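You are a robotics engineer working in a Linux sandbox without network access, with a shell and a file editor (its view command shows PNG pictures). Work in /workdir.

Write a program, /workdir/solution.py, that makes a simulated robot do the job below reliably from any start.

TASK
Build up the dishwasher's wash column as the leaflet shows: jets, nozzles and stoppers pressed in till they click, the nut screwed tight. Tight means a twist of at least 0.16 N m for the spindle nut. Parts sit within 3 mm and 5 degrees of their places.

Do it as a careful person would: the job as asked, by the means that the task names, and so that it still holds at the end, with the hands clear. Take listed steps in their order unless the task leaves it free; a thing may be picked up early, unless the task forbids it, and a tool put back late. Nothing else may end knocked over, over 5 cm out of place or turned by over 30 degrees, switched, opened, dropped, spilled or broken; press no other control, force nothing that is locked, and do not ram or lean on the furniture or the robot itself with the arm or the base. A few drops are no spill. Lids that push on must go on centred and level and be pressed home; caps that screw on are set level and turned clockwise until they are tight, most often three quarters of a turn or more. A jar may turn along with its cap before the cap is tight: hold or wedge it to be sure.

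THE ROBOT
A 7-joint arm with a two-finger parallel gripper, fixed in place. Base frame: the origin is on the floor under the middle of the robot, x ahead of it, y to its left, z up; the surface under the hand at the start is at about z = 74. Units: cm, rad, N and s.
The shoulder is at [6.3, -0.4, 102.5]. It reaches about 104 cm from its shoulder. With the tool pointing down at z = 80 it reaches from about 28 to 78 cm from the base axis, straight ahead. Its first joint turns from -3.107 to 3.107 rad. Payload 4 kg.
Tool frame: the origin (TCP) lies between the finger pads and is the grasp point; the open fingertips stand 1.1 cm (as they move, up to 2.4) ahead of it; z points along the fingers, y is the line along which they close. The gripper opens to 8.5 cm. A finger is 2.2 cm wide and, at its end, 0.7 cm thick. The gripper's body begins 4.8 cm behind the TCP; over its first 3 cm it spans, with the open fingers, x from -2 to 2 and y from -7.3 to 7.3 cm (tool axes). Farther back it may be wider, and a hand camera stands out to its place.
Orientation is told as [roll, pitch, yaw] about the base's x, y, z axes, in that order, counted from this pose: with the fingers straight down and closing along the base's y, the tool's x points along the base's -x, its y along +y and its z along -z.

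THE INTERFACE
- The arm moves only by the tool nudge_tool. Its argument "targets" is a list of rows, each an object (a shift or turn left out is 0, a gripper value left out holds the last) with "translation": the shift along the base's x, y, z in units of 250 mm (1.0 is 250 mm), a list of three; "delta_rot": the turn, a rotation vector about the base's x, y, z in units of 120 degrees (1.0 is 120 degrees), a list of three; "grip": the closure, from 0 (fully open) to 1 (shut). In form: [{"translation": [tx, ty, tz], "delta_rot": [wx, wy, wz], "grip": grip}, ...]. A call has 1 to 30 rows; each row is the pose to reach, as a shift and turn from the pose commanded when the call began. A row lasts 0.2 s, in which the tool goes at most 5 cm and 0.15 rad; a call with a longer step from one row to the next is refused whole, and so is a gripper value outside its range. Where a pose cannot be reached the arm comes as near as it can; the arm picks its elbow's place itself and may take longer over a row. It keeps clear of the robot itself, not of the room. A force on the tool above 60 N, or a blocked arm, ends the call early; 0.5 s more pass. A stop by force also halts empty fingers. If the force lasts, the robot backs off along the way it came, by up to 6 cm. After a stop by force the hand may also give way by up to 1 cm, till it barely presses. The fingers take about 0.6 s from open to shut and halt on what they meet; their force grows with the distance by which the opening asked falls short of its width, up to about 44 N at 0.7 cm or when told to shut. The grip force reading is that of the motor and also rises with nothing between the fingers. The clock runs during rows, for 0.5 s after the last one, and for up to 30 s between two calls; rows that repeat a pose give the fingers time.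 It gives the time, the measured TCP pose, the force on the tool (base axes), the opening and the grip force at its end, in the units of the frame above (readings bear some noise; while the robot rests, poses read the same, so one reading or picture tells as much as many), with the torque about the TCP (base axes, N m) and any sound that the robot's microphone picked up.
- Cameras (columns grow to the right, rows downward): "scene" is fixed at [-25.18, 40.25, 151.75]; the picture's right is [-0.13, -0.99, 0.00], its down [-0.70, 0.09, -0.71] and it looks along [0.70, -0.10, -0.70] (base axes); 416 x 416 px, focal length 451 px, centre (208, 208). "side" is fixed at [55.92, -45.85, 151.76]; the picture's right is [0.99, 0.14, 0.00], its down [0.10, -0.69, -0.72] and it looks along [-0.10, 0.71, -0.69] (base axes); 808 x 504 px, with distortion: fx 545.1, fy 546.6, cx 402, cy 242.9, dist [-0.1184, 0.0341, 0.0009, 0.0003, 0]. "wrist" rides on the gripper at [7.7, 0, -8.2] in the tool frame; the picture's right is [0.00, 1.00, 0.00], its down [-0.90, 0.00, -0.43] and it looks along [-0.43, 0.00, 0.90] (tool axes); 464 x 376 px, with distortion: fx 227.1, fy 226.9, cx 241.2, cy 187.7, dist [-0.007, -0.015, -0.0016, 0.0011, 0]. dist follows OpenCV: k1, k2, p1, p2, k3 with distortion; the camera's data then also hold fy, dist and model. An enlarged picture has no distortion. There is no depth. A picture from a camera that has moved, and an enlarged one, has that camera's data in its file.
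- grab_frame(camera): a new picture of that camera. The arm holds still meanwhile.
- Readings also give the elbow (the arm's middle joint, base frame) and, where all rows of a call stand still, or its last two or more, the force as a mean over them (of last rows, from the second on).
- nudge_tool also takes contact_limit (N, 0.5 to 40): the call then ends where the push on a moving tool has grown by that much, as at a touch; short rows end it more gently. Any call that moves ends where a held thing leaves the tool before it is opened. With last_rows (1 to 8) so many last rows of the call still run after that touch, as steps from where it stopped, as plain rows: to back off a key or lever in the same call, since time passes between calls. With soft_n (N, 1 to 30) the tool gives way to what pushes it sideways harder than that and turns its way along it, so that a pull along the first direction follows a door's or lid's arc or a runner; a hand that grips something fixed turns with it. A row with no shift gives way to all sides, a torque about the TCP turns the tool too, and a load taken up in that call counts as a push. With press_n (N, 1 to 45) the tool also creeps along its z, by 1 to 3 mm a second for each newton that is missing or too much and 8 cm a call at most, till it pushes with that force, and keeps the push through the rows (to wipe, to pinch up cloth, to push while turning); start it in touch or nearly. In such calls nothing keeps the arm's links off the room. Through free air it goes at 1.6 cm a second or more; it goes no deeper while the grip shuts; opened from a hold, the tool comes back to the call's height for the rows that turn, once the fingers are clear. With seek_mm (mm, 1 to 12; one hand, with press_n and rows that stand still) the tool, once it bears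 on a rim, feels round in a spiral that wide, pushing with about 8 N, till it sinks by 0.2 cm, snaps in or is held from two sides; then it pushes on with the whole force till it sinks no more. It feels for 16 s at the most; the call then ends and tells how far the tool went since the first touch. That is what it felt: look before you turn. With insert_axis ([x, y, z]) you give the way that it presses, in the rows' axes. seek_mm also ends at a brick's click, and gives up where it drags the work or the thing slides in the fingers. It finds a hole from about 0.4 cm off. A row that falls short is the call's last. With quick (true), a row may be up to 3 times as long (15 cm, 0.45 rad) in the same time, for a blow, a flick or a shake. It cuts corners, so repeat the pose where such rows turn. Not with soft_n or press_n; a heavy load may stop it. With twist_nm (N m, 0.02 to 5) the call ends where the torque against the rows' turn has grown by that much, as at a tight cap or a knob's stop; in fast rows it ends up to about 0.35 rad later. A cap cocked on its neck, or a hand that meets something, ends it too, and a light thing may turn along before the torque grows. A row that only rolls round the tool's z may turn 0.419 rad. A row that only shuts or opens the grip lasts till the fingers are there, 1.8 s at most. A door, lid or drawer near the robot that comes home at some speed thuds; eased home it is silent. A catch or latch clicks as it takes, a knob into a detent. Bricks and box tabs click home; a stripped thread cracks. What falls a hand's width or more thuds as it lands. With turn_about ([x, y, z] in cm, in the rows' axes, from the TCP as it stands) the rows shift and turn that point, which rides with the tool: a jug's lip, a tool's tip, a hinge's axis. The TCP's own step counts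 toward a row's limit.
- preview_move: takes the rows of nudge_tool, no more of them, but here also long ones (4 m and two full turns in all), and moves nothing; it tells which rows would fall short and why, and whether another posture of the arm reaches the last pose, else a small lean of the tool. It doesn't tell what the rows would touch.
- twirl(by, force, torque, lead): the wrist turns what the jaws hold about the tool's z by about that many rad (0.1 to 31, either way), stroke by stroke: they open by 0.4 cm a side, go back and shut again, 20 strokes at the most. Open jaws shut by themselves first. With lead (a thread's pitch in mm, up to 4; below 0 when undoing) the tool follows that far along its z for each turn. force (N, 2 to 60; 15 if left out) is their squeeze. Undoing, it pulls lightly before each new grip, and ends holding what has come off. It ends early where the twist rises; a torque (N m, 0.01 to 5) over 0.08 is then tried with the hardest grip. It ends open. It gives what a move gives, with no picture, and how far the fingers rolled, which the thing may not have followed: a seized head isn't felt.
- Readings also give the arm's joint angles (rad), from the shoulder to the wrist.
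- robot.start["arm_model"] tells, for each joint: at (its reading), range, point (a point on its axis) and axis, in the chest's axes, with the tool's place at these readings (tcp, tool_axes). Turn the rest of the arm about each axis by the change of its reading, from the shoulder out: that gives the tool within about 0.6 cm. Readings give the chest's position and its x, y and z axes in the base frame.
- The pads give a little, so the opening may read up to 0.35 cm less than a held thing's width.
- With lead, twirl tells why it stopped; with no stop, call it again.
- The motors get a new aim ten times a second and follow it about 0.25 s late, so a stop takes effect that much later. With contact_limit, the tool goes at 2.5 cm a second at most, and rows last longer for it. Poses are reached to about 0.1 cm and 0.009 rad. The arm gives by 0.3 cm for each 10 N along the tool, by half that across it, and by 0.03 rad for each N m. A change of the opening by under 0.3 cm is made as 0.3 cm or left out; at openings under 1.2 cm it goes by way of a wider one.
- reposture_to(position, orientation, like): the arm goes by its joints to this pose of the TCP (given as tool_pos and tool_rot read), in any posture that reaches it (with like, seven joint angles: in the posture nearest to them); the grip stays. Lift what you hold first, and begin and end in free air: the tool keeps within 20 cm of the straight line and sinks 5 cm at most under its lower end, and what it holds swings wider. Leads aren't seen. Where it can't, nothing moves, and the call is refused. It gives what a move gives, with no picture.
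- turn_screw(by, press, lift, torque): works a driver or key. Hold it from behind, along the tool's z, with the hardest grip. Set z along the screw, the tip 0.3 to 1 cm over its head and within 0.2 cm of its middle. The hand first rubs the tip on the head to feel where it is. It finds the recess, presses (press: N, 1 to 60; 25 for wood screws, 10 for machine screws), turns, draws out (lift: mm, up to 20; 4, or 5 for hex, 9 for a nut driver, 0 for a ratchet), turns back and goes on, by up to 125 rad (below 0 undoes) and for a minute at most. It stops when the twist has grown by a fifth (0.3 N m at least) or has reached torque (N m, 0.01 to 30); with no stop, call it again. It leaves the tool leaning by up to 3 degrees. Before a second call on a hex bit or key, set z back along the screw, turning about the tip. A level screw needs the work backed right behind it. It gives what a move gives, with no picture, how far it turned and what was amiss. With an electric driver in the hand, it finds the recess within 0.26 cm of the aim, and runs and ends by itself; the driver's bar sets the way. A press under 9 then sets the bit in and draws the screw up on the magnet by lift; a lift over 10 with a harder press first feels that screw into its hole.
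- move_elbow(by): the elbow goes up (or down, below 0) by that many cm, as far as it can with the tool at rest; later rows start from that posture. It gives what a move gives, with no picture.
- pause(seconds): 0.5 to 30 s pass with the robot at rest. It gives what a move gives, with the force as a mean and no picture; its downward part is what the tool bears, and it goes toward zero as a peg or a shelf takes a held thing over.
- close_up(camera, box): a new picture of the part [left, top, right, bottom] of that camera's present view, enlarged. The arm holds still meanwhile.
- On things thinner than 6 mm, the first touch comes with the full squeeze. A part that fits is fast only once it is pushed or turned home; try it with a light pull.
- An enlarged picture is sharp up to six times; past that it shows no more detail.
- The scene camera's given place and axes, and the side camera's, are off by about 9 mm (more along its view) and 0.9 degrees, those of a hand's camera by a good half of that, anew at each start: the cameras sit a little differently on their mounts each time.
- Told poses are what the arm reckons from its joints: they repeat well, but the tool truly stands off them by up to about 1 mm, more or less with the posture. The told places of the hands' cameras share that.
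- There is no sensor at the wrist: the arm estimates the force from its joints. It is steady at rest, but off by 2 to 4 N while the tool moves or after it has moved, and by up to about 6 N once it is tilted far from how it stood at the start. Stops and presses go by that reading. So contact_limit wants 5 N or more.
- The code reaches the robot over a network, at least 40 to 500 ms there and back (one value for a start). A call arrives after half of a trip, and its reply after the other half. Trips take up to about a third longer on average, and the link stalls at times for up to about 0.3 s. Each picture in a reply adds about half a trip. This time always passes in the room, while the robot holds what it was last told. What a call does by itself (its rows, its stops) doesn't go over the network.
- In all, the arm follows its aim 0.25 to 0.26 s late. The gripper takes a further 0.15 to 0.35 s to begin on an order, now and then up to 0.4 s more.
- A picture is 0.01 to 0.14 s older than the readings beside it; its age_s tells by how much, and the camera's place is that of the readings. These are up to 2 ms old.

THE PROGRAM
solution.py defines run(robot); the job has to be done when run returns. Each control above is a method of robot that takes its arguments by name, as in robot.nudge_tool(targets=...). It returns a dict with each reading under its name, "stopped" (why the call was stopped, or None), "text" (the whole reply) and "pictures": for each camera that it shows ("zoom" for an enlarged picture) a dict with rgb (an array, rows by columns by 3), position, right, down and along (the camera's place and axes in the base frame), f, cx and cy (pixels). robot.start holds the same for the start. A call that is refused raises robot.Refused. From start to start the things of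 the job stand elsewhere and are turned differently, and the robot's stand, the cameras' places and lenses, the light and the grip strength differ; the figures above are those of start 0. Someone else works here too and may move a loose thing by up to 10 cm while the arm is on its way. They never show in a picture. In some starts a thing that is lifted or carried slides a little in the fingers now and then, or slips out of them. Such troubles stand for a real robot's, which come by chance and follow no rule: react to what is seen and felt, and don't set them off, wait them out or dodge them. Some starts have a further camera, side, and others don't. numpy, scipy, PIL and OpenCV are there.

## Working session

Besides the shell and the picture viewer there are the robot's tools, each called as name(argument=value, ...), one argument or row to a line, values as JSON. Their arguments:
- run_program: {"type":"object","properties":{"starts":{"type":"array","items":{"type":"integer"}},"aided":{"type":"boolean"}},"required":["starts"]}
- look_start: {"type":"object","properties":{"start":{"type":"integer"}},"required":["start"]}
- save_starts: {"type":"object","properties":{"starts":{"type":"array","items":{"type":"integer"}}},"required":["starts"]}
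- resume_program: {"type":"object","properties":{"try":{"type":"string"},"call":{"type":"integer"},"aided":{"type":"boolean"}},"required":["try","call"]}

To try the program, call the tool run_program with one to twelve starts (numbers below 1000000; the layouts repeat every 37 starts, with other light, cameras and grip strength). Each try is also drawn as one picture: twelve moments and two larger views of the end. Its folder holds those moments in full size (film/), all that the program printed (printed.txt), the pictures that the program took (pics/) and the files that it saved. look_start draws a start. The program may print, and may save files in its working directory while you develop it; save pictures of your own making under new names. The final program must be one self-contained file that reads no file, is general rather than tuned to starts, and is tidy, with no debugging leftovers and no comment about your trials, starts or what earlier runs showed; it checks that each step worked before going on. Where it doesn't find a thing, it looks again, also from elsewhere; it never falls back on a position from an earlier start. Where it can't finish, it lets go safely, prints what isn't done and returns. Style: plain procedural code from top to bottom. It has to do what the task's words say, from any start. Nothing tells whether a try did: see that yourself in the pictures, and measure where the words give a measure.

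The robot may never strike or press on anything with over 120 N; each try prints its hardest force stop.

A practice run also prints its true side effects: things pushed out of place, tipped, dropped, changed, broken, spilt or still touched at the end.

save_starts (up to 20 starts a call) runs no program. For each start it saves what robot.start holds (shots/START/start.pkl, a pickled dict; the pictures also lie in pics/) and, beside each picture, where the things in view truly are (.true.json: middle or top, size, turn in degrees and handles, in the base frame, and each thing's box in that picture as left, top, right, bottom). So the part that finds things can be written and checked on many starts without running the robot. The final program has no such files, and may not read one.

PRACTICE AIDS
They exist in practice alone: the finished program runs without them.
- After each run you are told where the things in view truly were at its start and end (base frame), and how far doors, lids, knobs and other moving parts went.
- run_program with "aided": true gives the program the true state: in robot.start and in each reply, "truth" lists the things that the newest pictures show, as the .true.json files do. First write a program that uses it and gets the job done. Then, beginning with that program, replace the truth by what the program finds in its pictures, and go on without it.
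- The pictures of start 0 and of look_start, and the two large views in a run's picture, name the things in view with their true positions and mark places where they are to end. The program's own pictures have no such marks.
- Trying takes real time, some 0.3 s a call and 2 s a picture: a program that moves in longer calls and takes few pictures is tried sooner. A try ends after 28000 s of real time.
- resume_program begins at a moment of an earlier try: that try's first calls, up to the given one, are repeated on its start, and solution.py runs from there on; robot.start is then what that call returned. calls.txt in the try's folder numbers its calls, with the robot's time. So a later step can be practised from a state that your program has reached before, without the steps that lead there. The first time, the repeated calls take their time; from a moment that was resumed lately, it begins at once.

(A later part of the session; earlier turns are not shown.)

```bash
cd /workdir/dev; cat b_geom.py c_pic.py d_hand.py
```

```text
# ---------------------------------------------------------------- geometry

def wrap(angle):
    return (angle + np.pi) % (2 * np.pi) - np.pi


def unit(vector):
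    return vector / np.linalg.norm(vector, axis=-1, keepdims=True)


def flat(angle):
    return np.array([np.cos(angle), np.sin(angle), 0.0])


def bearing(vector):
    return np.arctan2(vector[1], vector[0])


def apart(first, second):
    """The distance between points as seen from above."""
    return np.linalg.norm(np.subtract(first, second)[..., :2], axis=-1)


def turned(vector):
    return Rotation.from_rotvec(vector).as_matrix()


def turn_between(first, second):
    return Rotation.from_matrix(second @ first.T).as_rotvec()


def frame_along(axis):
    """A rotation whose z is the given axis."""
    side = unit(np.cross([1, 0, 0] if abs(axis[2]) > 0.7 else UP, axis))
    return np.stack([side, np.cross(axis, side), axis], 1)


def circle(x, y, z, radius, count=32):
    """Edge samples, each a point and its tangent."""
    a = (np.arange(count) + 0.5) * 2 * np.pi / count
    return np.stack([x + radius * np.cos(a), y + radius * np.sin(a), z + 0 * a, -np.sin(a), np.cos(a), 0 * a], 1)


def segment(start, end, spacing):
    start, run = np.array(start, float), np.subtract(end, start)
    count = max(2, int(np.linalg.norm(run) / spacing))
    return np.hstack([start + np.outer((np.arange(count) + 0.5) / count, run), np.tile(unit(run), (count, 1))])


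def rectangle(length, width, z, spacing=0.5, x=0.0, y=0.0):
    corners = [(x + a * length / 2, y + b * width / 2, z) for a, b in ((-1, -1), (1, -1), (1, 1), (-1, 1))]
    return np.vstack([segment(corners[i - 1], corners[i], spacing) for i in range(4)])


def placed(edges, pos, rot):
    return np.hstack([edges[:, :3] @ rot.T + pos, edges[:, 3:] @ rot.T])


def inside_part(kind, points):
    """Which points, in a turned part's own frame, lie in its material."""
    if ('section', kind) not in state:
        section = np.zeros((400, 150), np.uint8)
        cv2.fillPoly(section, [np.int32(np.round(np.array(PROFILE[kind]) * 50 + [0, 150]))], 1)
        state['section', kind] = cv2.erode(section, np.ones((3, 3), np.uint8)) > 0
    r = np.clip(np.hypot(points[..., 0], points[..., 1]) * 50 + 0.5, 0, 149).astype(int)
    return state['section', kind][np.clip(points[..., 2] * 50 + 150.5, 0, 399).astype(int), r]


def outline(kind, eye):
    """The edges of a thing that show from the point eye, both in the thing's own frame."""
    if kind == 'column':
        return np.vstack([rectangle(*BLOCK[:2], 0), circle(*BUNG_WELL, 0, BUNG_WELL_RADIUS, 24),
                          circle(0, 0, BOSS_HEIGHT, 1.7, 24), circle(0, 0, SPINDLE_HEIGHT, 0.5, 16)]
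                         + [circle(x, y, 0, CUP_WELL_RADIUS, 40) for x, y in CUP_WELLS])
    if kind in TRAY:
        tray = TRAY[kind]
        return np.vstack([rectangle(tray['rack'][1], 2.4, 1.0, x=tray['rack'][0])] + [circle(x, 0, 1.0, r, 12) for x, r in tray['holes']]
                         + [rectangle(0.8, 4.4, 0.8, x=x, y=tray['rests']) for x in (-11, 11)])
    if kind in ARM:
        arm = ARM[kind]
        radius, height = arm['hub']
        rim = rectangle(arm['length'], arm['width'], 0, 0.3)
        return np.vstack([rim[np.abs(rim[:, 0]) > radius + 0.5], circle(0, 0, height, radius), circle(0, 0, height, 0.67, 20)]
                         + [circle(side * x, 0, 0, r, 20) for x, r in arm['holes'] for side in (-1, 1)])
    profile = PROFILE[kind]
    steep = eye[2] > 1.2 * np.hypot(eye[0], eye[1])
    edges = [circle(0, 0, z, r, int(16 + 20 * r)) for (r, z), (_, below) in zip(profile, np.roll(profile, 1, 0))
             if r > 0 and (not 0 < z - below < 0.2 or z < 0 and steep)]
    for (r0, z0), (r1, z1) in zip(profile, profile[1:]):
        if z1 - z0 > 0.25:
            cosine = (r0 + (r1 - r0) * (eye[2] - z0) / (z1 - z0)) / max(np.hypot(eye[0], eye[1]), 1e-6)
            for side in (-1, 1) if abs(cosine) < 1 else ():
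                way = flat(bearing(eye) + side * np.arccos(cosine))
                edges.append(segment(r0 * way + z0 * UP, r1 * way + z1 * UP, 0.1))
    edges = np.vstack(edges)
    sight = edges[:, None, :3] + np.geomspace(0.08, 5, 30)[:, None] * unit(eye - edges[:, :3])[:, None]
    return edges[~inside_part(kind, sight).any(1)]


# ---------------------------------------------------------------- pictures

def told_pose(picture):
    left, _, right = np.linalg.svd(np.stack([picture['right'], picture['down'], picture['along']], 1))
    return np.array(picture['position'], float), left @ right


def corrected(view, error):
    """The view with its camera's told place put right by the error of its mount."""
    pos, rot = view['told']
    return dict(view, pos=pos + rot @ error[:3], rot=rot @ turned(error[3:]))


def project(view, points):
    local = (np.asarray(points, float) - view['pos']) @ view['rot']
    depth = np.maximum(local[..., 2], 1e-3)
    return np.stack([view['cx'] - 0.5 + view['f'] * local[..., 0] / depth,
                     view['cy'] - 0.5 + view['f'] * local[..., 1] / depth], -1)


def sight_lines(view, pixels):
    x, y = np.moveaxis((np.asarray(pixels, float) + 0.5 - [view['cx'], view['cy']]) / view['f'], -1, 0)
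    return unit(np.stack([x, y, np.ones_like(x)], -1) @ view['rot'].T)


def on_level(view, pixels, z):
    rays = sight_lines(view, pixels)
    return view['pos'] + rays * ((z - view['pos'][2]) / rays[..., 2])[..., None]


def in_picture(view, pixels, margin=0):
    height, width = view['rgb'].shape[:2]
    return np.all((pixels >= margin) & (pixels <= [width - 1 - margin, height - 1 - margin]), -1)


def sample(image, pixels):
    pixels = np.clip(pixels, -9, 9999).astype(np.float32)
    return cv2.remap(image, pixels[..., 0], pixels[..., 1], cv2.INTER_LINEAR)


def pixels_and_normals(view, edges):
    pixels = project(view, edges[:, :3])
    along = unit(project(view, edges[:, :3] + 0.01 * edges[:, 3:]) - pixels + 1e-9)
    return pixels, along[:, ::-1] * [1, -1]


def snap(view, edges, reach, shift=0):
    """For each edge sample: the picture's nearest clear edge, its normal and a weight."""
    pixels, normals = pixels_and_normals(view, edges)
    pixels = pixels + shift
    steps = np.arange(-int(reach) - 3, int(reach) + 4)
    strip = sum(sample(view['smooth'], pixels[:, None] + steps[:, None] * normals[:, None] + aside * (normals[:, ::-1] * [-1, 1])[:, None])
                for aside in (-1.5, 0, 1.5)) / 3
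    slope = np.linalg.norm(strip[:, 2:] - strip[:, :-2], axis=-1) / 2
    middle, steps = slope[:, 1:-1], steps[2:-2]
    merit = np.sqrt(middle) * (middle >= slope[:, :-2]) * (middle > slope[:, 2:]) * np.exp(-0.5 * (steps / reach) ** 2)
    best, rows = merit.argmax(1), np.arange(len(edges))
    before, peak, after = (slope[rows, best + k] for k in range(3))
    offset = steps[best] + np.clip(0.5 * (before - after) / np.minimum(before - 2 * peak + after, -1e-6), -0.5, 0.5)
    weight = np.clip((peak - 1.0) / 3, 0, 1) * (merit.max(1) > 0) * in_picture(view, pixels, reach + 4)
    return pixels + offset[:, None] * normals, normals, weight


def best_shift(view, edges, reach, stride=2):
    """The shift in the picture that lays the edge samples best on its edges, and how well (0 to 1)."""
    if ('grain', stride) not in view:
        soft = cv2.GaussianBlur(view['smooth'], (0, 0), 0.5 * stride)
        dx, dy = (cv2.Sobel(soft, cv2.CV_32F, *order)[::stride, ::stride] / 8 for order in ((1, 0), (0, 1)))
        scale = (dx * dx + dy * dy).sum(-1) + 4
        view['grain', stride] = np.dstack([(dx * dx - dy * dy).sum(-1) / scale, 2 * (dx * dy).sum(-1) / scale])
    pixels, normals = pixels_and_normals(view, edges)
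    count = int(reach / stride)
    cells = np.round(pixels / stride).astype(int)
    grain = cv2.copyMakeBorder(view['grain', stride], *[2 * count] * 4, cv2.BORDER_CONSTANT)
    total = np.zeros((2 * count + 1, 2 * count + 1), np.float32)
    for (x, y), (nx, ny) in zip(cells + count, normals):
        patch = grain[y:y + 2 * count + 1, x:x + 2 * count + 1]
        if min(x, y) >= 0 and patch.shape[:2] == total.shape:
            total += patch[..., 0] * np.float32(nx * nx - ny * ny) + patch[..., 1] * np.float32(2 * nx * ny)
    y, x = np.unravel_index(total.argmax(), total.shape)
    return stride * np.array([x - count, y - count]), total.max() / len(edges)


def behind_fingers(view, points):
    """Which points the fingers hide in a picture of the hand's camera."""
    pos, rot = view['hand']
    eye, local = (view['pos'] - pos) @ rot, (points - pos) @ rot
    hidden = np.zeros(len(points), bool)
    for low, high in hand_boxes(view['width'], 0.3)[:FINGER_BOXES]:
        near, far = np.sort([(low - 0.04 - eye) / (local - eye + 1e-9), (high + 0.04 - eye) / (local - eye + 1e-9)], 0)
        hidden |= near.max(1) < np.minimum(far.min(1), 1)
    return hidden


def seen_edges(view, kind, pos, rot, hidden=None):
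    """The edge samples of a thing that show in the view, in the thing's own frame."""
    edges = outline(kind, (view['pos'] - pos) @ rot)
    points = edges[:, :3] @ rot.T + pos
    keep = ~behind_fingers(view, points) & in_picture(view, project(view, points), 6)
    return edges[keep if hidden is None else keep & ~hidden(view, edges[:, :3])]


def fit(views, kind, pos, rot, play, reaches=(5, 3, 2, 2), axes=np.eye(3), shifts=None, hidden=None, slack=1e-4):
    """Lays a thing's outline on the edges in the views.

    play tells how far it may be from the given pose, in shifts along and turns about the axes, and
    slack how far each camera may be off. Returns the pose and the share of the outline that the pictures bear out.
    """
    stiffness = 1 / np.r_[play, [slack] * 2 * len(views)] ** 2
    change, start_pos, start_rot, share = np.zeros(len(stiffness)), pos, rot, 0.0

    def aside(number):
        return views[number]['rot'][:, :2] @ change[6 + 2 * number:8 + 2 * number]

    for index, reach in enumerate(reaches):
        marks = []
        for number, view in enumerate(views):
            edges = seen_edges(view, kind, pos, rot, hidden)
            if len(edges) > 4:
                shift = shifts[number] if shifts and index == 0 else 0
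                marks.append((number, edges[:, :3], *snap(view, placed(edges, pos + aside(number), rot), reach, shift)))
        if not marks:
            return pos, rot, 0.0
        for tolerance in (20 * reach if shifts and index == 0 else reach, reach / 2, reach / 3):
            rows, errors = [], []
            for number, points, found, normals, _ in marks:
                view, lever = views[number], points @ rot.T
                pixels = project(view, pos + aside(number) + lever)
                slope = np.stack([((project(view, pos + aside(number) + lever + 0.01 * way) - pixels) * normals).sum(1) * 100 for way in axes.T], 1)
                rows.append(np.hstack([slope, np.cross(lever @ axes, slope), np.kron(np.eye(len(views))[number], slope @ axes.T @ view['rot'][:, :2])]))
                errors.append(((found - pixels) * normals).sum(1))
            rows, errors, clear = np.vstack(rows), np.concatenate(errors), np.concatenate([m[4] for m in marks])
            weights = 0.3 * clear / (1 + (errors / tolerance) ** 2) ** 2
            change += np.linalg.solve(rows.T @ (weights[:, None] * rows) + np.diag(stiffness), rows.T @ (weights * errors) - stiffness * change)
            pos, rot = start_pos + axes @ change[:3], turned(axes @ change[3:6]) @ start_rot
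        share = np.mean(clear * (np.abs(errors) < 1.2))
    return pos, rot, share


# ---------------------------------------------------------------- the hand

SHOULDER = np.array([6.0, 0.0, 102.5])
UPPER_ARM, FOREARM, WRIST_TO_TOOL = 42.1, 31.4, 31.0
CAMERA = np.array([7.69, 0.0, -8.2])
FULL_WIDTH, PAD_HALF_WIDTH = 8.5, 1.1
FINGER_BOXES = 7


def tip_reach(width):
    """How far the fingertips stand ahead of the tool point at this opening."""
    return np.interp(width, [0, 1.7, 3.0, 4.3, 6.0, 7.3, 8.5], [2.4, 2.39, 2.32, 2.19, 1.88, 1.55, 1.1])


def hand_boxes(width, link_gap=-1.6):
    """The hand as boxes in the tool frame: pads, fingers, links and palm, then wrist, camera and plug."""
    tip, half = tip_reach(width), width / 2
    boxes = []
    for x, inner, outer, back, front in ((1.1, half, half + 0.75, tip - 3.75, tip), (0.8, half + 0.7, half + 1.45, tip - 3.75, tip - 0.9),
                                         (1.95, max(half + link_gap, 0.1), 6.3 + half / 4, -7.8, tip - 3.6)):
        boxes += [([-x, inner, back], [x, outer, front]), ([-x, -outer, back], [x, -inner, front])]
    boxes += [([-2.0, -4.0, -8.0], [2.0, 4.0, -4.8]), ([-4.0, -4.0, -12.0], [4.0, 4.0, -7.8]), ([-4.7, -4.7, -36.0], [4.7, 4.7, -12.0]),
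              ([4.0, -1.4, -11.2], [10.1, 1.4, -7.5]), ([4.0, -4.6, -16.0], [7.6, 4.6, -11.2]), ([-6.4, -1.6, -13.0], [-4.0, 1.6, -8.4])]
    return np.array(boxes)


def attitude(heading, lean=0.0):
    return turned((heading + np.pi) * UP) @ turned([0, lean, 0]) @ np.diag([-1.0, 1.0, -1.0])


def heading_of(rot):
    return bearing(rot[:, 1]) + np.pi / 2


def lean_of(rot):
    return np.arctan2(rot[:, 2] @ flat(heading_of(rot)), -rot[2, 2])


def azimuth(pos):
    return bearing(pos - SHOULDER)


def polar(radius, angle, z):
    return np.r_[SHOULDER[:2], z] + radius * flat(angle)


def posture(pos, rot):
    """The joint angles for a tool pose with the elbow up, or None beyond the arm's reach."""
    wrist = pos - WRIST_TO_TOOL * rot[:, 2] - SHOULDER
    span = np.linalg.norm(wrist)
    if not UPPER_ARM - FOREARM < span < UPPER_ARM + FOREARM:
        return None
    elbow = np.arccos((span ** 2 - UPPER_ARM ** 2 - FOREARM ** 2) / (2 * UPPER_ARM * FOREARM))
    shoulder = np.arccos(wrist[2] / span) - np.arctan2(FOREARM * np.sin(elbow), UPPER_ARM + FOREARM * np.cos(elbow))
    turn = bearing(wrist)
    forearm = np.sin(shoulder + elbow) * flat(turn) + np.cos(shoulder + elbow) * UP
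    level, hinge = flat(turn + np.pi / 2), unit(np.cross(forearm, rot[:, 2]) + 1e-9)
    return np.array([turn, shoulder, 0.0, elbow, np.arctan2(np.cross(hinge, level) @ forearm, hinge @ level),
                     np.arccos(forearm @ rot[:, 2]), np.arctan2(hinge @ rot[:, 0], -hinge @ rot[:, 1])])


def strain(pos, rot):
    """How near a pose takes the arm to its limits: 0 is easy, and from 1 on it is out of reach.

    The wrist must stay bent wherever the arm puts its elbow, or else it may flip over.
    """
    joints = posture(pos, rot)
    if joints is None:
        return 9.0
    elbow, twist, bend, roll = np.abs(joints[3:])
    least = (np.arccos(unit(pos - WRIST_TO_TOOL * rot[:, 2] - SHOULDER) @ rot[:, 2])
             - np.arctan2(UPPER_ARM * np.sin(elbow), FOREARM + UPPER_ARM * np.cos(elbow)))
    return max(0, (0.8 - elbow) / 0.45, (elbow - 2.1) / 0.35, (twist - 1.6) / 0.6, (0.7 - least) / 0.4, (bend - 1.6) / 0.35, (roll - 2.2) / 0.65)


def act(name, **arguments):
    try:
        reply = getattr(state['robot'], name)(**arguments)
    except state['robot'].Refused as refusal:
        raise Setback(f'{name} was refused: {refusal}') from refusal
    take_readings(reply)
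    return reply


def take_readings(reply):
    """Notes a reply. The tool's place is read with a small offset from where the hand's camera is told to be."""
    if 'tool_pos' in reply:
        state['pos'], state['width'] = reply['tool_pos'] + np.median(state['offsets'], 0), reply['width']
        state['rot'] = Rotation.from_euler('xyz', reply['tool_rot']).as_matrix() @ np.diag([-1.0, 1.0, -1.0])
        state['aim'], state['reply'] = (state['pos'], state['rot']), reply
    state['heard'] += str(reply.get('heard', ''))


def steps_between(start, end, step, twist):
    """Poses on the straight way from one pose to another, at most step cm and twist rad apart."""
    way, turn = end[0] - start[0], turn_between(start[1], end[1])
    count = int(max(np.linalg.norm(way) / step, np.linalg.norm(turn) / twist)) + 1
    return [(start[0] + share * way, turned(share * turn) @ start[1]) for share in np.arange(1, count + 1) / count]


def follow(path, width=None, **options):
    """Takes the tool through the poses of the path. Returns the last reply."""
    while path:
        pos, rot = state['aim']
        path, rows = steps_between(state['aim'], path[0], 4.9, 0.147) + path[1:], []
        for to_pos, to_rot in path[:30]:
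            turn = turn_between(rot, to_rot)
            if np.linalg.norm(turn) > 2.8:
                break
            rows.append({'translation': ((to_pos - pos) / 25).tolist(), 'delta_rot': (turn / np.radians(120)).tolist()})
            if width is not None:
                rows[-1]['grip'] = float(np.clip(1 - width / FULL_WIDTH, 0, 1))
        reply = act('nudge_tool', targets=rows, **options)
        (pos, rot), path = path[len(rows) - 1], path[len(rows):]
        miss, twist = np.linalg.norm(pos - state['pos']), np.linalg.norm(turn_between(rot, state['rot']))
        if reply['stopped'] or miss > 0.6 or twist > 0.2:
            break
        if miss < 0.13 and twist < 0.013:
            state['aim'] = (pos, rot)
    return reply


def move(pos, rot=None, width=None, step=4.0, **options):
    """Goes straight to a pose, in rows of up to step cm."""
    return follow(steps_between(state['aim'], (pos, state['aim'][1] if rot is None else rot), step, 0.125), width, **options)


def shift(offset, step=4.0, **options):
    return move(state['aim'][0] + offset, None, step=step, **options)


def settle(pos, rot):
    """Goes to a pose and trims what the arm misses of it."""
    move(pos, rot)
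    for _ in range(3):
        miss = pos - state['pos']
        if np.abs(miss).max() < 0.055 and np.linalg.norm(turn_between(rot, state['rot'])) < 0.011:
            break
        if np.abs(miss).max() < 0.1 and np.linalg.norm(turn_between(rot, state['aim'][1])) < 0.1:
            follow([(state['aim'][0] + np.clip(miss, -0.04, 0.04), rot)] * 3)
        else:
            move(pos, rot)
    return np.linalg.norm(pos - state['pos']) < 0.2


def set_width(width):
    return follow([state['aim']], width)


def picture_of(point, span):
    """An enlarged picture from the hand's camera, about span cm wide at the point."""
    lens = state['lens']
    view = corrected(dict(lens, told=(state['pos'] + state['rot'] @ CAMERA, state['rot'] @ lens['rot'])), state['camera error'])
    size = np.array(lens['size'], float)
    half = size / 2 * np.clip(span * lens['f'] / ((point - view['pos']) @ view['rot'][:, 2]) / size[0], 1 / 6, 0.95)
    middle = np.clip(project(view, point), half, size - half)
    picture = act('close_up', camera='wrist', box=np.r_[middle - half, middle + half].tolist())['pictures']['zoom']
    pos, rot = told_pose(picture)
    state['rot'] = rot @ lens['rot'].T
    state['pos'] = pos - state['rot'] @ CAMERA
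    state['offsets'].append(state['pos'] - state['reply']['tool_pos'])
    return corrected(dict(picture, told=(pos, rot), hand=(state['pos'], state['rot']), width=state['width'],
                          smooth=cv2.GaussianBlur(picture['rgb'].astype(np.float32), (0, 0), 1.0)), state['camera error'])


def note_lens(picture):
    """Notes how the camera is turned on the hand, and what it sees."""
    state['lens'] = dict(rot=state['rot'].T @ told_pose(picture)[1], f=picture['f'], cx=picture['cx'], cy=picture['cy'], size=picture['rgb'].shape[1::-1])
```

```bash
cd /workdir/dev; cat f_look.py g_room.py; cat t37.py; cat z_exp.py; cat p8.py; cat bx.sh; cat p17.py
```

```text
# ---------------------------------------------------------------- telling how a part lies

def colour_mask(rgb, kind):
    """How much each pixel has of a part's colour, from 0 to 1."""
    r, g, b = np.moveaxis(rgb.astype(np.float32), -1, 0)
    share = {'jet': lambda: (b - np.maximum(r, 0.75 * g + 0.25 * r)) / (b + 20) - 0.22,
             'stopper': lambda: (r - g - 1.5 * np.abs(g - b)) / (r + 20) - 0.27,
             'bung': lambda: (g - np.maximum(r, 1.15 * b)) / (g + 20) - 0.14,
             'nozzle': lambda: (np.minimum(r, 1.15 * g) - b - np.maximum(r - 1.5 * g, 0)) / (r + 20) - 0.36}['nozzle' if kind == 'bush' else kind]()
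    return np.clip(share * 8 + 0.5, 0, 1)


def middle_of(kind):
    return (PROFILE[kind][0][1] + max(z for _, z in PROFILE[kind])) / 2


def centre_of(thing):
    return thing['pos'] + (middle_of(thing['kind']) * thing['rot'][:, 2] if thing['kind'] in PROFILE else 0)


def silhouette_shift(view, kind, pos, rot, reach, stride=4):
    """The shift in the picture that lays a coloured part's silhouette best on its colour, and how well (0 to 1)."""
    if ('colour', kind) not in view:
        mask = cv2.resize(colour_mask(view['smooth'], kind), None, fx=1 / stride, fy=1 / stride, interpolation=cv2.INTER_AREA)
        view['colour', kind] = cv2.copyMakeBorder(mask, *[200] * 4, cv2.BORDER_CONSTANT)
    rims = [(project(view, circle(0, 0, z, r, 16)[:, :3] @ rot.T + pos) + 0.5) / stride - 0.5 for r, z in PROFILE[kind]]
    low, high = np.floor(np.min(rims, (0, 1))).astype(int) - 6, np.ceil(np.max(rims, (0, 1))).astype(int) + 7
    shape = np.zeros((high - low)[::-1], np.uint8)
    for pair in zip(rims, rims[1:]):
        cv2.fillConvexPoly(shape, cv2.convexHull(np.int32((np.vstack(pair) - low) * 16)), 1, shift=4)
    border, count = cv2.dilate(shape, np.ones((11, 11), np.uint8)) - shape, min(int(reach / stride), 80)
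    patch = view['colour', kind][max(low[1] + 200 - count, 0):high[1] + 200 + count, max(low[0] + 200 - count, 0):high[0] + 200 + count]
    if patch.shape != (shape.shape[0] + 2 * count, shape.shape[1] + 2 * count):
        return np.zeros(2), 0.0
    inner, outer = (cv2.matchTemplate(patch, part.astype(np.float32), cv2.TM_CCORR) for part in (shape, border))
    overlap = inner / (shape.sum() + np.maximum(outer, 0))
    y, x = np.unravel_index(overlap.argmax(), overlap.shape)
    return stride * np.array([x - count, y - count]), overlap.max()


def match(view, kind, pos, rot, reach):
    """The shift in the picture, of up to reach cm, at which a thing is best seen, and how well."""
    reach = reach * view['f'] / np.linalg.norm(pos - view['pos'])
    if kind in COLOURED:
        return silhouette_shift(view, kind, pos, rot, reach)
    edges = seen_edges(view, kind, pos, rot)
    return best_shift(view, placed(edges, pos, rot), reach) if len(edges) > 8 else (np.zeros(2), 0.0)


def identify(views, kind, centre, reach):
    """Tries the ways that a turned part may rest near the centre. Returns the thing and its outline's share.

    The closed end of a cup or a stopper shows only edges that the other end has too, so it needs the better share.
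    """
    ways = [UP] + ([] if kind in TWO_SIDED else [-UP]) + [flat(a) for a in np.arange(0, np.pi * (1 if kind in TWO_SIDED else 2), np.pi / 12)]
    slanted = [unit(flat(a) + side * UP) for a in np.arange(0, 2 * np.pi, np.pi / 9) for side in (-2.5, -1, -0.4, 0.4, 1, 2.5)]
    fits = []
    for axes in (ways, slanted):
        trials = []
        for axis in axes:
            pos, rot = centre - middle_of(kind) * axis, frame_along(axis)
            shifts, scores = zip(*[match(view, kind, pos, rot, reach) for view in views])
            trials.append((np.mean(scores), shifts, pos, rot))
        third = sorted(trial[0] for trial in trials)[-3]
        fits += [fit(views, kind, pos, rot, [reach] * 3 + [0.2] * 3, (7, 5, 3, 2, 2), shifts=shifts, slack=0.03)
                 for score, shifts, pos, rot in trials if score >= third or abs(rot[2, 2]) > 0.99]
        pos, rot, share = max(fits, key=lambda trial: trial[2] + {'cup': 0.1, 'stopper': -0.115}.get(kind, 0) * trial[1][2, 2])
        if share > 0.75:
            break
    return dict(kind=kind, pos=pos, rot=rot), share


# ---------------------------------------------------------------- the room and the way through it

def window(centre, half, cell):
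    """A square grid on the table."""
    return dict(corner=np.array(centre[:2], float) - half, cell=cell, size=(int(2 * half / cell),) * 2)


def cells_of(grid, points):
    return (np.asarray(points)[..., :2] - grid['corner']) / grid['cell']


def value_at(grid, values, points):
    x, y = np.moveaxis(np.clip(cells_of(grid, points) + 0.5, 0, grid['size'][0] - 1).astype(int), -1, 0)
    return values[y, x]


def disc(grid, radius):
    return cv2.getStructuringElement(cv2.MORPH_ELLIPSE, (2 * round(radius / grid['cell']) + 1,) * 2)


def lattice(xs, ys, zs):
    return np.stack(np.meshgrid(xs, ys, zs), -1).reshape(-1, 3)


def slab(x, y, length, width, low, high):
    return lattice([x - length / 2, x + length / 2], [y - width / 2, y + width / 2], [low, high])


def frustum(first, second):
    return np.vstack([circle(0, 0, z, r, 24)[:, :3] for r, z in (first, second)])


def solids(kind):
    """A thing as convex solids, each given by its corners in the thing's own frame."""
    if kind == 'column':
        return [slab(0, 0, *BLOCK[:2], -BLOCK[2], 0), frustum((1.7, 0), (1.7, BOSS_HEIGHT))]
    if kind == 'spindle':
        return [frustum((0.6, 0), (0.6, SPINDLE_HEIGHT))]
    if kind in TRAY:
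        tray, (length, width) = TRAY[kind], TRAY_SIZE
        return ([slab(0, 0, length, width, 0, 0), slab(tray['rack'][0], 0, tray['rack'][1], 2.4, 0, 1.0)]
                + [piece for side in (-1, 1) for piece in (slab(side * (length - RIM) / 2, 0, RIM, width, 0, 0.6),
                                                           slab(0, side * (width - RIM) / 2, length, RIM, 0, 0.6),
                                                           slab(side * 11, tray['rests'], 0.8, 4.4, 0, 0.8))])
    if kind in ARM:
        arm = ARM[kind]
        return ([slab(share * arm['length'], 0, arm['length'] / 16, arm['width'], -arm['depth'], 0) for share in np.arange(-7.5, 8) / 16]
                + [frustum((arm['hub'][0], 0), arm['hub'])])
    return [frustum(*pair) for pair in zip(PROFILE[kind], PROFILE[kind][1:])]


def solids_of(thing):
    if ('solids', thing['kind']) not in state:
        state['solids', thing['kind']] = solids(thing['kind'])
    return [corners @ thing['rot'].T + thing['pos'] for corners in state['solids', thing['kind']]]


def height_map(grid, things):
    """The height of the table, of these things and of what else stands on it, over a grid."""
    heights = np.full(grid['size'], state['table'], np.float32)
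    for corners in sorted((corners for thing in things for corners in solids_of(thing)), key=lambda corners: corners[:, 2].max()):
        cv2.fillConvexPoly(heights, cv2.convexHull(np.int32(cells_of(grid, corners) * 16)), corners[:, 2].max(), shift=4)
    room = state['room']
    onto = np.c_[np.eye(2) * grid['cell'] / room['cell'], cells_of(room, grid['corner'])]
    return np.maximum(heights, cv2.warpAffine(state['clutter'], onto, grid['size'], flags=cv2.INTER_NEAREST | cv2.WARP_INVERSE_MAP))


def others(*left_out):
    return [thing for thing in state['things'] if not any(thing is other for other in left_out)]


def room_map(things, margin):
    return cv2.dilate(height_map(state['room'], things), disc(state['room'], margin))


def headroom(grid, heights, points):
    """How far a set of points may sink before it touches the height map."""
    return (points[..., 2] - value_at(grid, heights, points)).min(-1)


def underside(width, lean):
    """Points on the faces of the hand that look down at this lean: those of the fingers, and those of the rest."""
    key = ('underside', round(width, 1), lean > 0)
    if key not in state:
        faces = []
        for index, box in enumerate(hand_boxes(key[1])):
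            x, y, z = (np.linspace(low, high, int((high - low) / (0.25 if index < 4 else 1.0)) + 2) for low, high in box.T)
            faces.append(np.vstack([lattice(x, y, z[-1]), lattice(x[0 if lean > 0 else -1], y, z)]))
        state[key] = np.vstack(faces[:4]), np.vstack(faces[4:])
    return state[key]


def swings(start, end):
    """Ways round the robot's base from one pose to another, with the hand leaning early, evenly, late or not in between."""
    first, last = (np.array([apart(pos, SHOULDER), azimuth(pos), pos[2], wrap(heading_of(rot) - azimuth(pos)), lean_of(rot)])
                   for pos, rot in (start, end))
    roll = state['reply']['joint angles'][6]
    first[3] = roll + wrap(first[3] - roll)
    turned_first, turned_last = np.r_[first[:4], last[4]], np.r_[last[:4], first[4]]
    upright = [np.r_[min(key[0], 62), key[1:4], 0] for key in (first, last)]
    for keys in ([first, last], [first, turned_last, last], [first, turned_first, last], [first, *upright, last]):
        path = [start]
        for a, b in zip(keys, keys[1:]):
            run = b - a
            count = int(max(np.linalg.norm(run[:3] * [1, max(a[0], b[0]), 1]) / 3, np.hypot(run[1] + run[3], run[4]) / 0.13)) + 1
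            for key in a + np.outer(np.arange(1, count + 1) / count, run):
                path.append((polar(*key[:3]), attitude(key[1] + key[3], key[4])))
        yield path


def arched(path, heights, width):
    """The path, raised so that the hand and what it holds pass over the height map."""
    load = np.vstack(solids_of(state['held'])) if state['held'] else np.zeros((0, 3))
    z = np.array([pos[2] + max(0, 1.5 - headroom(state['room'], heights, np.vstack([*underside(width, lean_of(rot)), load]) @ rot.T + pos))
                  for pos, rot in path])
    for _ in range(len(z) ** 2):
        z[1:-1] = np.maximum(z[1:-1], (z[:-2] + z[2:]) / 2)
    return [(np.r_[pos[:2], height], rot) for (pos, rot), height in zip(path, z)]


def way_to(pos, rot, width):
    """The easiest path to a pose over all that stands in the way. It passes things closely only where the arm's reach demands it."""
    least, best = np.inf, None
    for margin in (2.0, 0.8):
        heights = np.maximum(room_map(state['things'], margin), state['table'] + 4)
        for path in swings(state['aim'], (pos, rot)):
            path = arched(path, heights, width)
            worst = max(strain(*pose) for pose in path)
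            if worst < max(0.8, strain(pos, rot), strain(*state['aim'])) + 0.1:
                return path
            if worst < least:
                least, best = worst, path
        if least < 2:
            break
    return best


def expect(reply):
    if reply['stopped']:
        raise Setback(reply['stopped'])


def travel(pos, rot, width=None):
    """Goes to a pose: straight up as far as is needed, over all that stands in the way, and straight down."""
    path = way_to(pos, rot, max(state['width'], width or 0))
    if path[0][0][2] > state['aim'][0][2] + 0.3:
        expect(move(path[0][0]))
    steps = []
    for (a, _), (b, to_rot) in zip(path, path[1:]):
        count = int(np.linalg.norm(b - a) / 4.5) + 1
        steps += [(a + (b - a) * (index + 1) / count, to_rot) for index in range(count)]
    expect(follow(steps, width))
    if np.linalg.norm(path[-1][0] - state['pos']) > 1.0 or np.linalg.norm(turn_between(rot, state['rot'])) > 0.1:
        state['fell short'] = True
        raise Setback('the arm fell short')
    if abs(state['reply']['joint angles'][2]) > 0.45:
        act('move_elbow', by=10)
    if np.linalg.norm(pos - state['pos']) > 0.2:
        expect(move(pos, rot, step=2, contact_limit=12))
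from lib import *
import pickle,sys
L=load(sys.argv[1]); S=[d for d in L if d['tag']=='state']
state.update(S[-1]['state']); state['clutter']=state['bulky']=S[-1]['clutter']
kind=sys.argv[2]
for p in loose(kind): print(centre_of(p),p['rot'][:,2],len(grips(p,True)),len(grips(p,False)),p.get('parked'),len(p.get('tried',[])))
ims=[]
for p in loose(kind):
    g=window(centre_of(p),10,0.05); h=height_map(g,state['things'])
    ims.append(cv2.applyColorMap(np.uint8(np.clip((h-74)*40,0,255)),cv2.COLORMAP_TURBO)[::-1,:,::-1])
    for d in L:
        if d.get('ask') and d['ask'][0]==kind and apart(d['ask'][1],p['pos'])<2: ims.append(d['rgb'])
ims.append(L[-2]['rgb'])
mont(ims,3)


# ---- experiment scaffolding
import pickle, traceback, time
LOG, OUT = [], []
np.set_printoptions(precision=2, suppress=True, linewidth=250)
def say(*a):
    OUT.append('%5.0f %3d ' % (state['reply']['t'], state['calls']) + ' '.join('%.2f' % x if isinstance(x, (float, np.floating)) else str(x) for x in a))
def brief(tag, r=None):
    r = r or state['reply']
    say(tag, 'p', r['tool_pos'], 'F', r['force'], 'w', r['width'], r['grip_force'], 'stop', (r['stopped'] or '')[:50], r.get('heard', ''))
def keep(tag, v):
    d = {k: x for k, x in v.items() if k not in ('smooth', 'rgb') and not isinstance(k, tuple)}
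    d.update(tag=tag, p=state['pos'], R=state['rot'], width=state['width'], jpg=cv2.imencode('.jpg', v['rgb'], [1, 95])[1], held=state['held'], n=len(LOG))
    LOG.append(d)
    return v
def snapshot():
    return pickle.loads(pickle.dumps({k: v for k, v in state.items() if not isinstance(k, tuple) and k not in ('robot', 'reply', 'clutter', 'bulky')}))
def fixed_shot(tag, point, span, cam='scene'):
    aim = state['aim']
    if cam not in state: state[cam] = act('grab_frame', camera=cam)['pictures'][cam]
    c = state[cam]
    q = np.array(point, float) - c['position']
    z = q @ c['along']
    u = np.array([c['cx'] + c['f'] * (q @ c['right']) / z, c['cy'] + c['f'] * (q @ c['down']) / z])
    size = np.array(c['rgb'].shape[1::-1], float)
    half = size / 2 * max(span * c['f'] / z / size[0], 1 / 6)
    u = np.clip(u, half, size - half)
    r = act('close_up', camera=cam, box=np.r_[u - half, u + half].tolist())
    state['aim'] = aim
    return keep(tag, r['pictures']['zoom'])
def wrap_call(name, before=None, after=None):
    f = globals()[name]
    def g(*a, **k):
        old = state['tag0'] = state.get('tag'); state['tag'] = name if name not in ('act', 'picture_of', 'fit', 'travel', 'look_at', 'picture_of_held') else old
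        try:
            if before: before(*a, **k)
            r = f(*a, **k)
            if after: after(r, *a, **k)
            return r
        except Setback as e:
            if not hasattr(e, 'told'): e.told = 1; say('!! SETBACK in', name, str(e)[:150], state['pos'], 'w', state['width'], state['reply']['joint angles'], '#%d' % len(LOG))
            raise
        finally:
            state['tag'] = old
    globals()[name] = g
deg = lambda a: '%.0f' % np.degrees(a)
def _act(r, name, **k):
    state['calls'] += 1
    if state['calls'] > state.get('limit', 9999): state['limit'] = 99999; raise KeyError('too many calls')
    j3 = r.get('joint angles', [0] * 7)[2]
    if name == 'reposture_to' or 'joint angles' in r and (r['joint angles'][5] < 0.3 or abs(r['joint angles'][1]) > 1.85 or abs(j3) > 1.6): say('      joints', name, state.get('tag'), r['joint angles'], r['tool_pos'], 'lean', deg(lean_of(state['rot'])), 'from %.2f' % state.get('j3', 0))
    state['j3'] = j3
    if name == 'twirl': brief('  twirl', r); say('     ', r['text'][r['text'].rfind(']]') + 2:][:40].replace('\n', ' | '))
    elif 'seek_mm' in k: say('   seek', r['text'][r['text'].rfind(']]') + 2:][:200].replace('\n', ' | '), r['tool_pos'])
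    elif name == 'nudge_tool' and (r['stopped'] or r.get('heard')) and state['tag'] not in ('touch_down', 'park'): brief('   .%s %s' % (state['tag'], k.get('contact_limit', '')), r)
def _fit(r, views, kind, pos, rot, *a, **k):
    if state['tag'] == 'sight_held': LOG[-1].setdefault('fits', []).append((kind, r[0], r[1])); state['shares'] = state.get('shares', [])[-2:] + [round(float(r[2]), 2)]
    elif state['tag'] in ('refit_loose', 'sits'):
        say('    fit', state['tag'], kind, 'share', float(r[2]), 'd', r[0] - pos, 'turn', np.degrees(turn_between(rot, r[1])).round(0), '#%d' % (len(LOG) - 1))
        LOG[-1].setdefault('fits', []).append((kind, r[0], r[1]))
    elif 'jpg' in LOG[-1]: LOG[-1]['last'] = (kind, r[0], r[1])
def _arm(r, arm, view, yaws):
    say('    arm', arm['kind'], 'share', float(r[2]), 'd', r[0] - arm['pos'], 'dyaw %.2f' % np.degrees(wrap(bearing(r[1][:, 0]) - bearing(arm['rot'][:, 0]))), 'off %.2f' % np.degrees(wrap(2 * (bearing(r[1][:, 0]) - proper_yaw(arm['kind']))) / 2), '#%d' % (len(LOG) - 1))
    LOG[-1]['fits'] = [(arm['kind'], r[0], r[1])]
def _plan(r, kind):
    g, arm, yaw = r
    if g: say('  plan', kind, 'seat' if g['for_seat'] else 'PARK', centre_of(g['part']), 'tilt', deg(np.arccos(g['part']['rot'][2, 2])), 'lean', deg(lean_of(g['rot'])), deg(lean_of(g['way']['rot'])), 'head', deg(wrap(heading_of(g['rot']) - azimuth(g['pos']))), 'w', g['held']['width'], g['opening'], 'cost', g['cost'], g['way']['cost'], 'short', g['way'].get('short', ''), 'SWING %s' % deg(wrap(yaw - bearing(arm['rot'][:, 0]))) if arm else '')
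def _mount(kind):
    state['limit'] = min(state['calls'] + 260, 1500); say('MOUNT', kind); LOG.append(dict(tag='state', kind=kind, call=state['calls'], state=snapshot()))
def _ident(t, views, kind, centre, reach):
    say('  identify', kind, centre, 'share', float(t[1]), t[0] and centre_of(t[0]), t[0] and t[0]['rot'][:, 2], '#%d' % (len(LOG) - 1))
    LOG[-1]['ask'] = (kind, centre)
    if t[0]: LOG[-1]['fits'] = [(kind, t[0]['pos'], t[0]['rot'])]
def instrument():
    wrap_call('act', after=_act)
    wrap_call('picture_of', after=lambda v, *a: keep(state['tag'], v))
    wrap_call('fit', after=_fit); wrap_call('refit_arm', after=_arm); wrap_call('plan', after=_plan); wrap_call('mount', before=_mount); wrap_call('identify', after=_ident)
    wrap_call('touch_down', after=lambda r, *a: say('   rise', float(r)))
    wrap_call('take', after=lambda r, g: say('   taken w', state['width'], 'held', state['held']['pos'], 'lean', deg(upright_lean(state['held'])), state.get('shares'), '#%d' % (len(LOG) - 1)))
    wrap_call('sight_held', after=lambda r: say('    held d', centre_of(in_fingers(r[0])) - centre_of(state['as seen'] or state['held']), 'y %.2f' % ((r[0]['pos'] - state['pos']) @ state['rot'][:, 1]), deg(upright_lean(in_fingers(r[0])) - upright_lean(state['as seen'] or state['held'])), state['shares'][-2:], '#%d' % (len(LOG) - 1)))
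    wrap_call('bear_on', after=lambda r, s, o: say('    bear', float(r), state['pos'], state['reply']['force']))
    for n in ('feel_in', 'slide_in'): wrap_call(n, before=lambda w: say('  seat', w['seat']['spot'], 'lean', deg(lean_of(w['rot'])), 'head', deg(wrap(heading_of(w['rot']) - azimuth(w['seat']['pos']))), 'short', float(w['short'])),
              after=lambda r, w: say('   fed', 'NO' if r is None else 'h %.2f sag %.2f' % (state['pos'][2] - r[2], sag(w['seat'])), state['heard']))
    wrap_call('press', before=lambda: state.update(p0=state['pos']), after=lambda r: say('   press', r, state['pos'] - state['p0'], state['reply']['force']))
    wrap_call('way_to', after=lambda r, *a: max(strain(*q) for q in r) > 1.05 and say('      PATH strain', float(max(strain(*q) for q in r)), state['tag0']))
    wrap_call('pressing', after=lambda r, p: say('   pressing', p['spot'], 'lean', deg(lean_of(r[1])), 'head', deg(wrap(heading_of(r[1]) - bearing(p['mounted']['rot'] @ p['spot']))), 'load', float(effort(p['pos'] + r[0], r[1]))))
    wrap_call('trim_clutter', before=lambda p: say('  > TRIM'))
    wrap_call('sits', after=lambda r, *a: say('   sits', r))
    wrap_call('tighten', after=lambda r, *a: say('   tight', r))
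    wrap_call('calibrate', after=lambda r, c, v: say('cal', r, state['camera error'], c['pos']))
    for n in ('search', 'swing', 'park', 'press_with_fingertips', 'align_arms', 'regain'): wrap_call(n, before=lambda *a, n=n: say('  >', n))
    for n in ('refit_loose', 'sight_hole', 'sight_arms', 'survey', 'stereo_views', 'examine', 'travel', 'put_on_seat'): wrap_call(n)
def begin(robot):
    state['calls'] = 0
    prepare(robot)
def run(robot):
    try:
        begin(robot); instrument()
        experiment(robot)
        say('DONE')
    except Exception as e:
        say('ENDED', repr(e) if isinstance(e, (Unfinished, Setback)) else traceback.format_exc()); print(OUT[-1][-400:])
    try: fixed_shot('end', state['column']['pos'] + 5 * UP, 40)
    except Exception: pass
    LOG.append(dict(tag='state', kind='end', state=snapshot(), clutter=state['clutter']))
    for d in LOG:
        if d['tag'] in ('stereo_views',): d.pop('jpg', None)
    pickle.dump(LOG, open('log.pkl', 'wb'))
    open('out.txt', 'w').write('\n'.join(OUT) + '\n')
def restore(robot, folder, call):
    L = pickle.load(open('/workdir/runs/%s/log.pkl' % folder, 'rb'))
    S = [d for d in L if d['tag'] == 'state']
    state.update([d for d in S if d.get('call') == call][0]['state']); state['clutter'] = state['bulky'] = S[-1]['clutter']
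    LOG.append(dict(tag='none'))
    aim = state['aim']; act('pause', seconds=0.5); state['aim'] = aim
def verbose():
    def after(r, path, width=None, **k):
        say('      go', state['tag'], len(path), path[-1][0], k, '->', r['tool_pos'], r['force'], r['ft_torque'], 'w', r['width'], (r['stopped'] or '')[:200], r.get('heard', ''))
    f = globals()['follow']
    def g(path, width=None, **k):
        r = f(path, width, **k); after(r, path, width, **k); return r
    globals()['follow'] = g
def experiment(robot):
    build()
#!/bin/bash
cd /workdir; cat dev/[a-y]_*.py dev/z_exp.py dev/$1 > solution.py; python3 -c "import ast;ast.parse(open('solution.py').read())"
def experiment(robot):
    restore(state['robot'], '024_start0', 885)
    mount('nut')
    say('aligned', align_arms())
```

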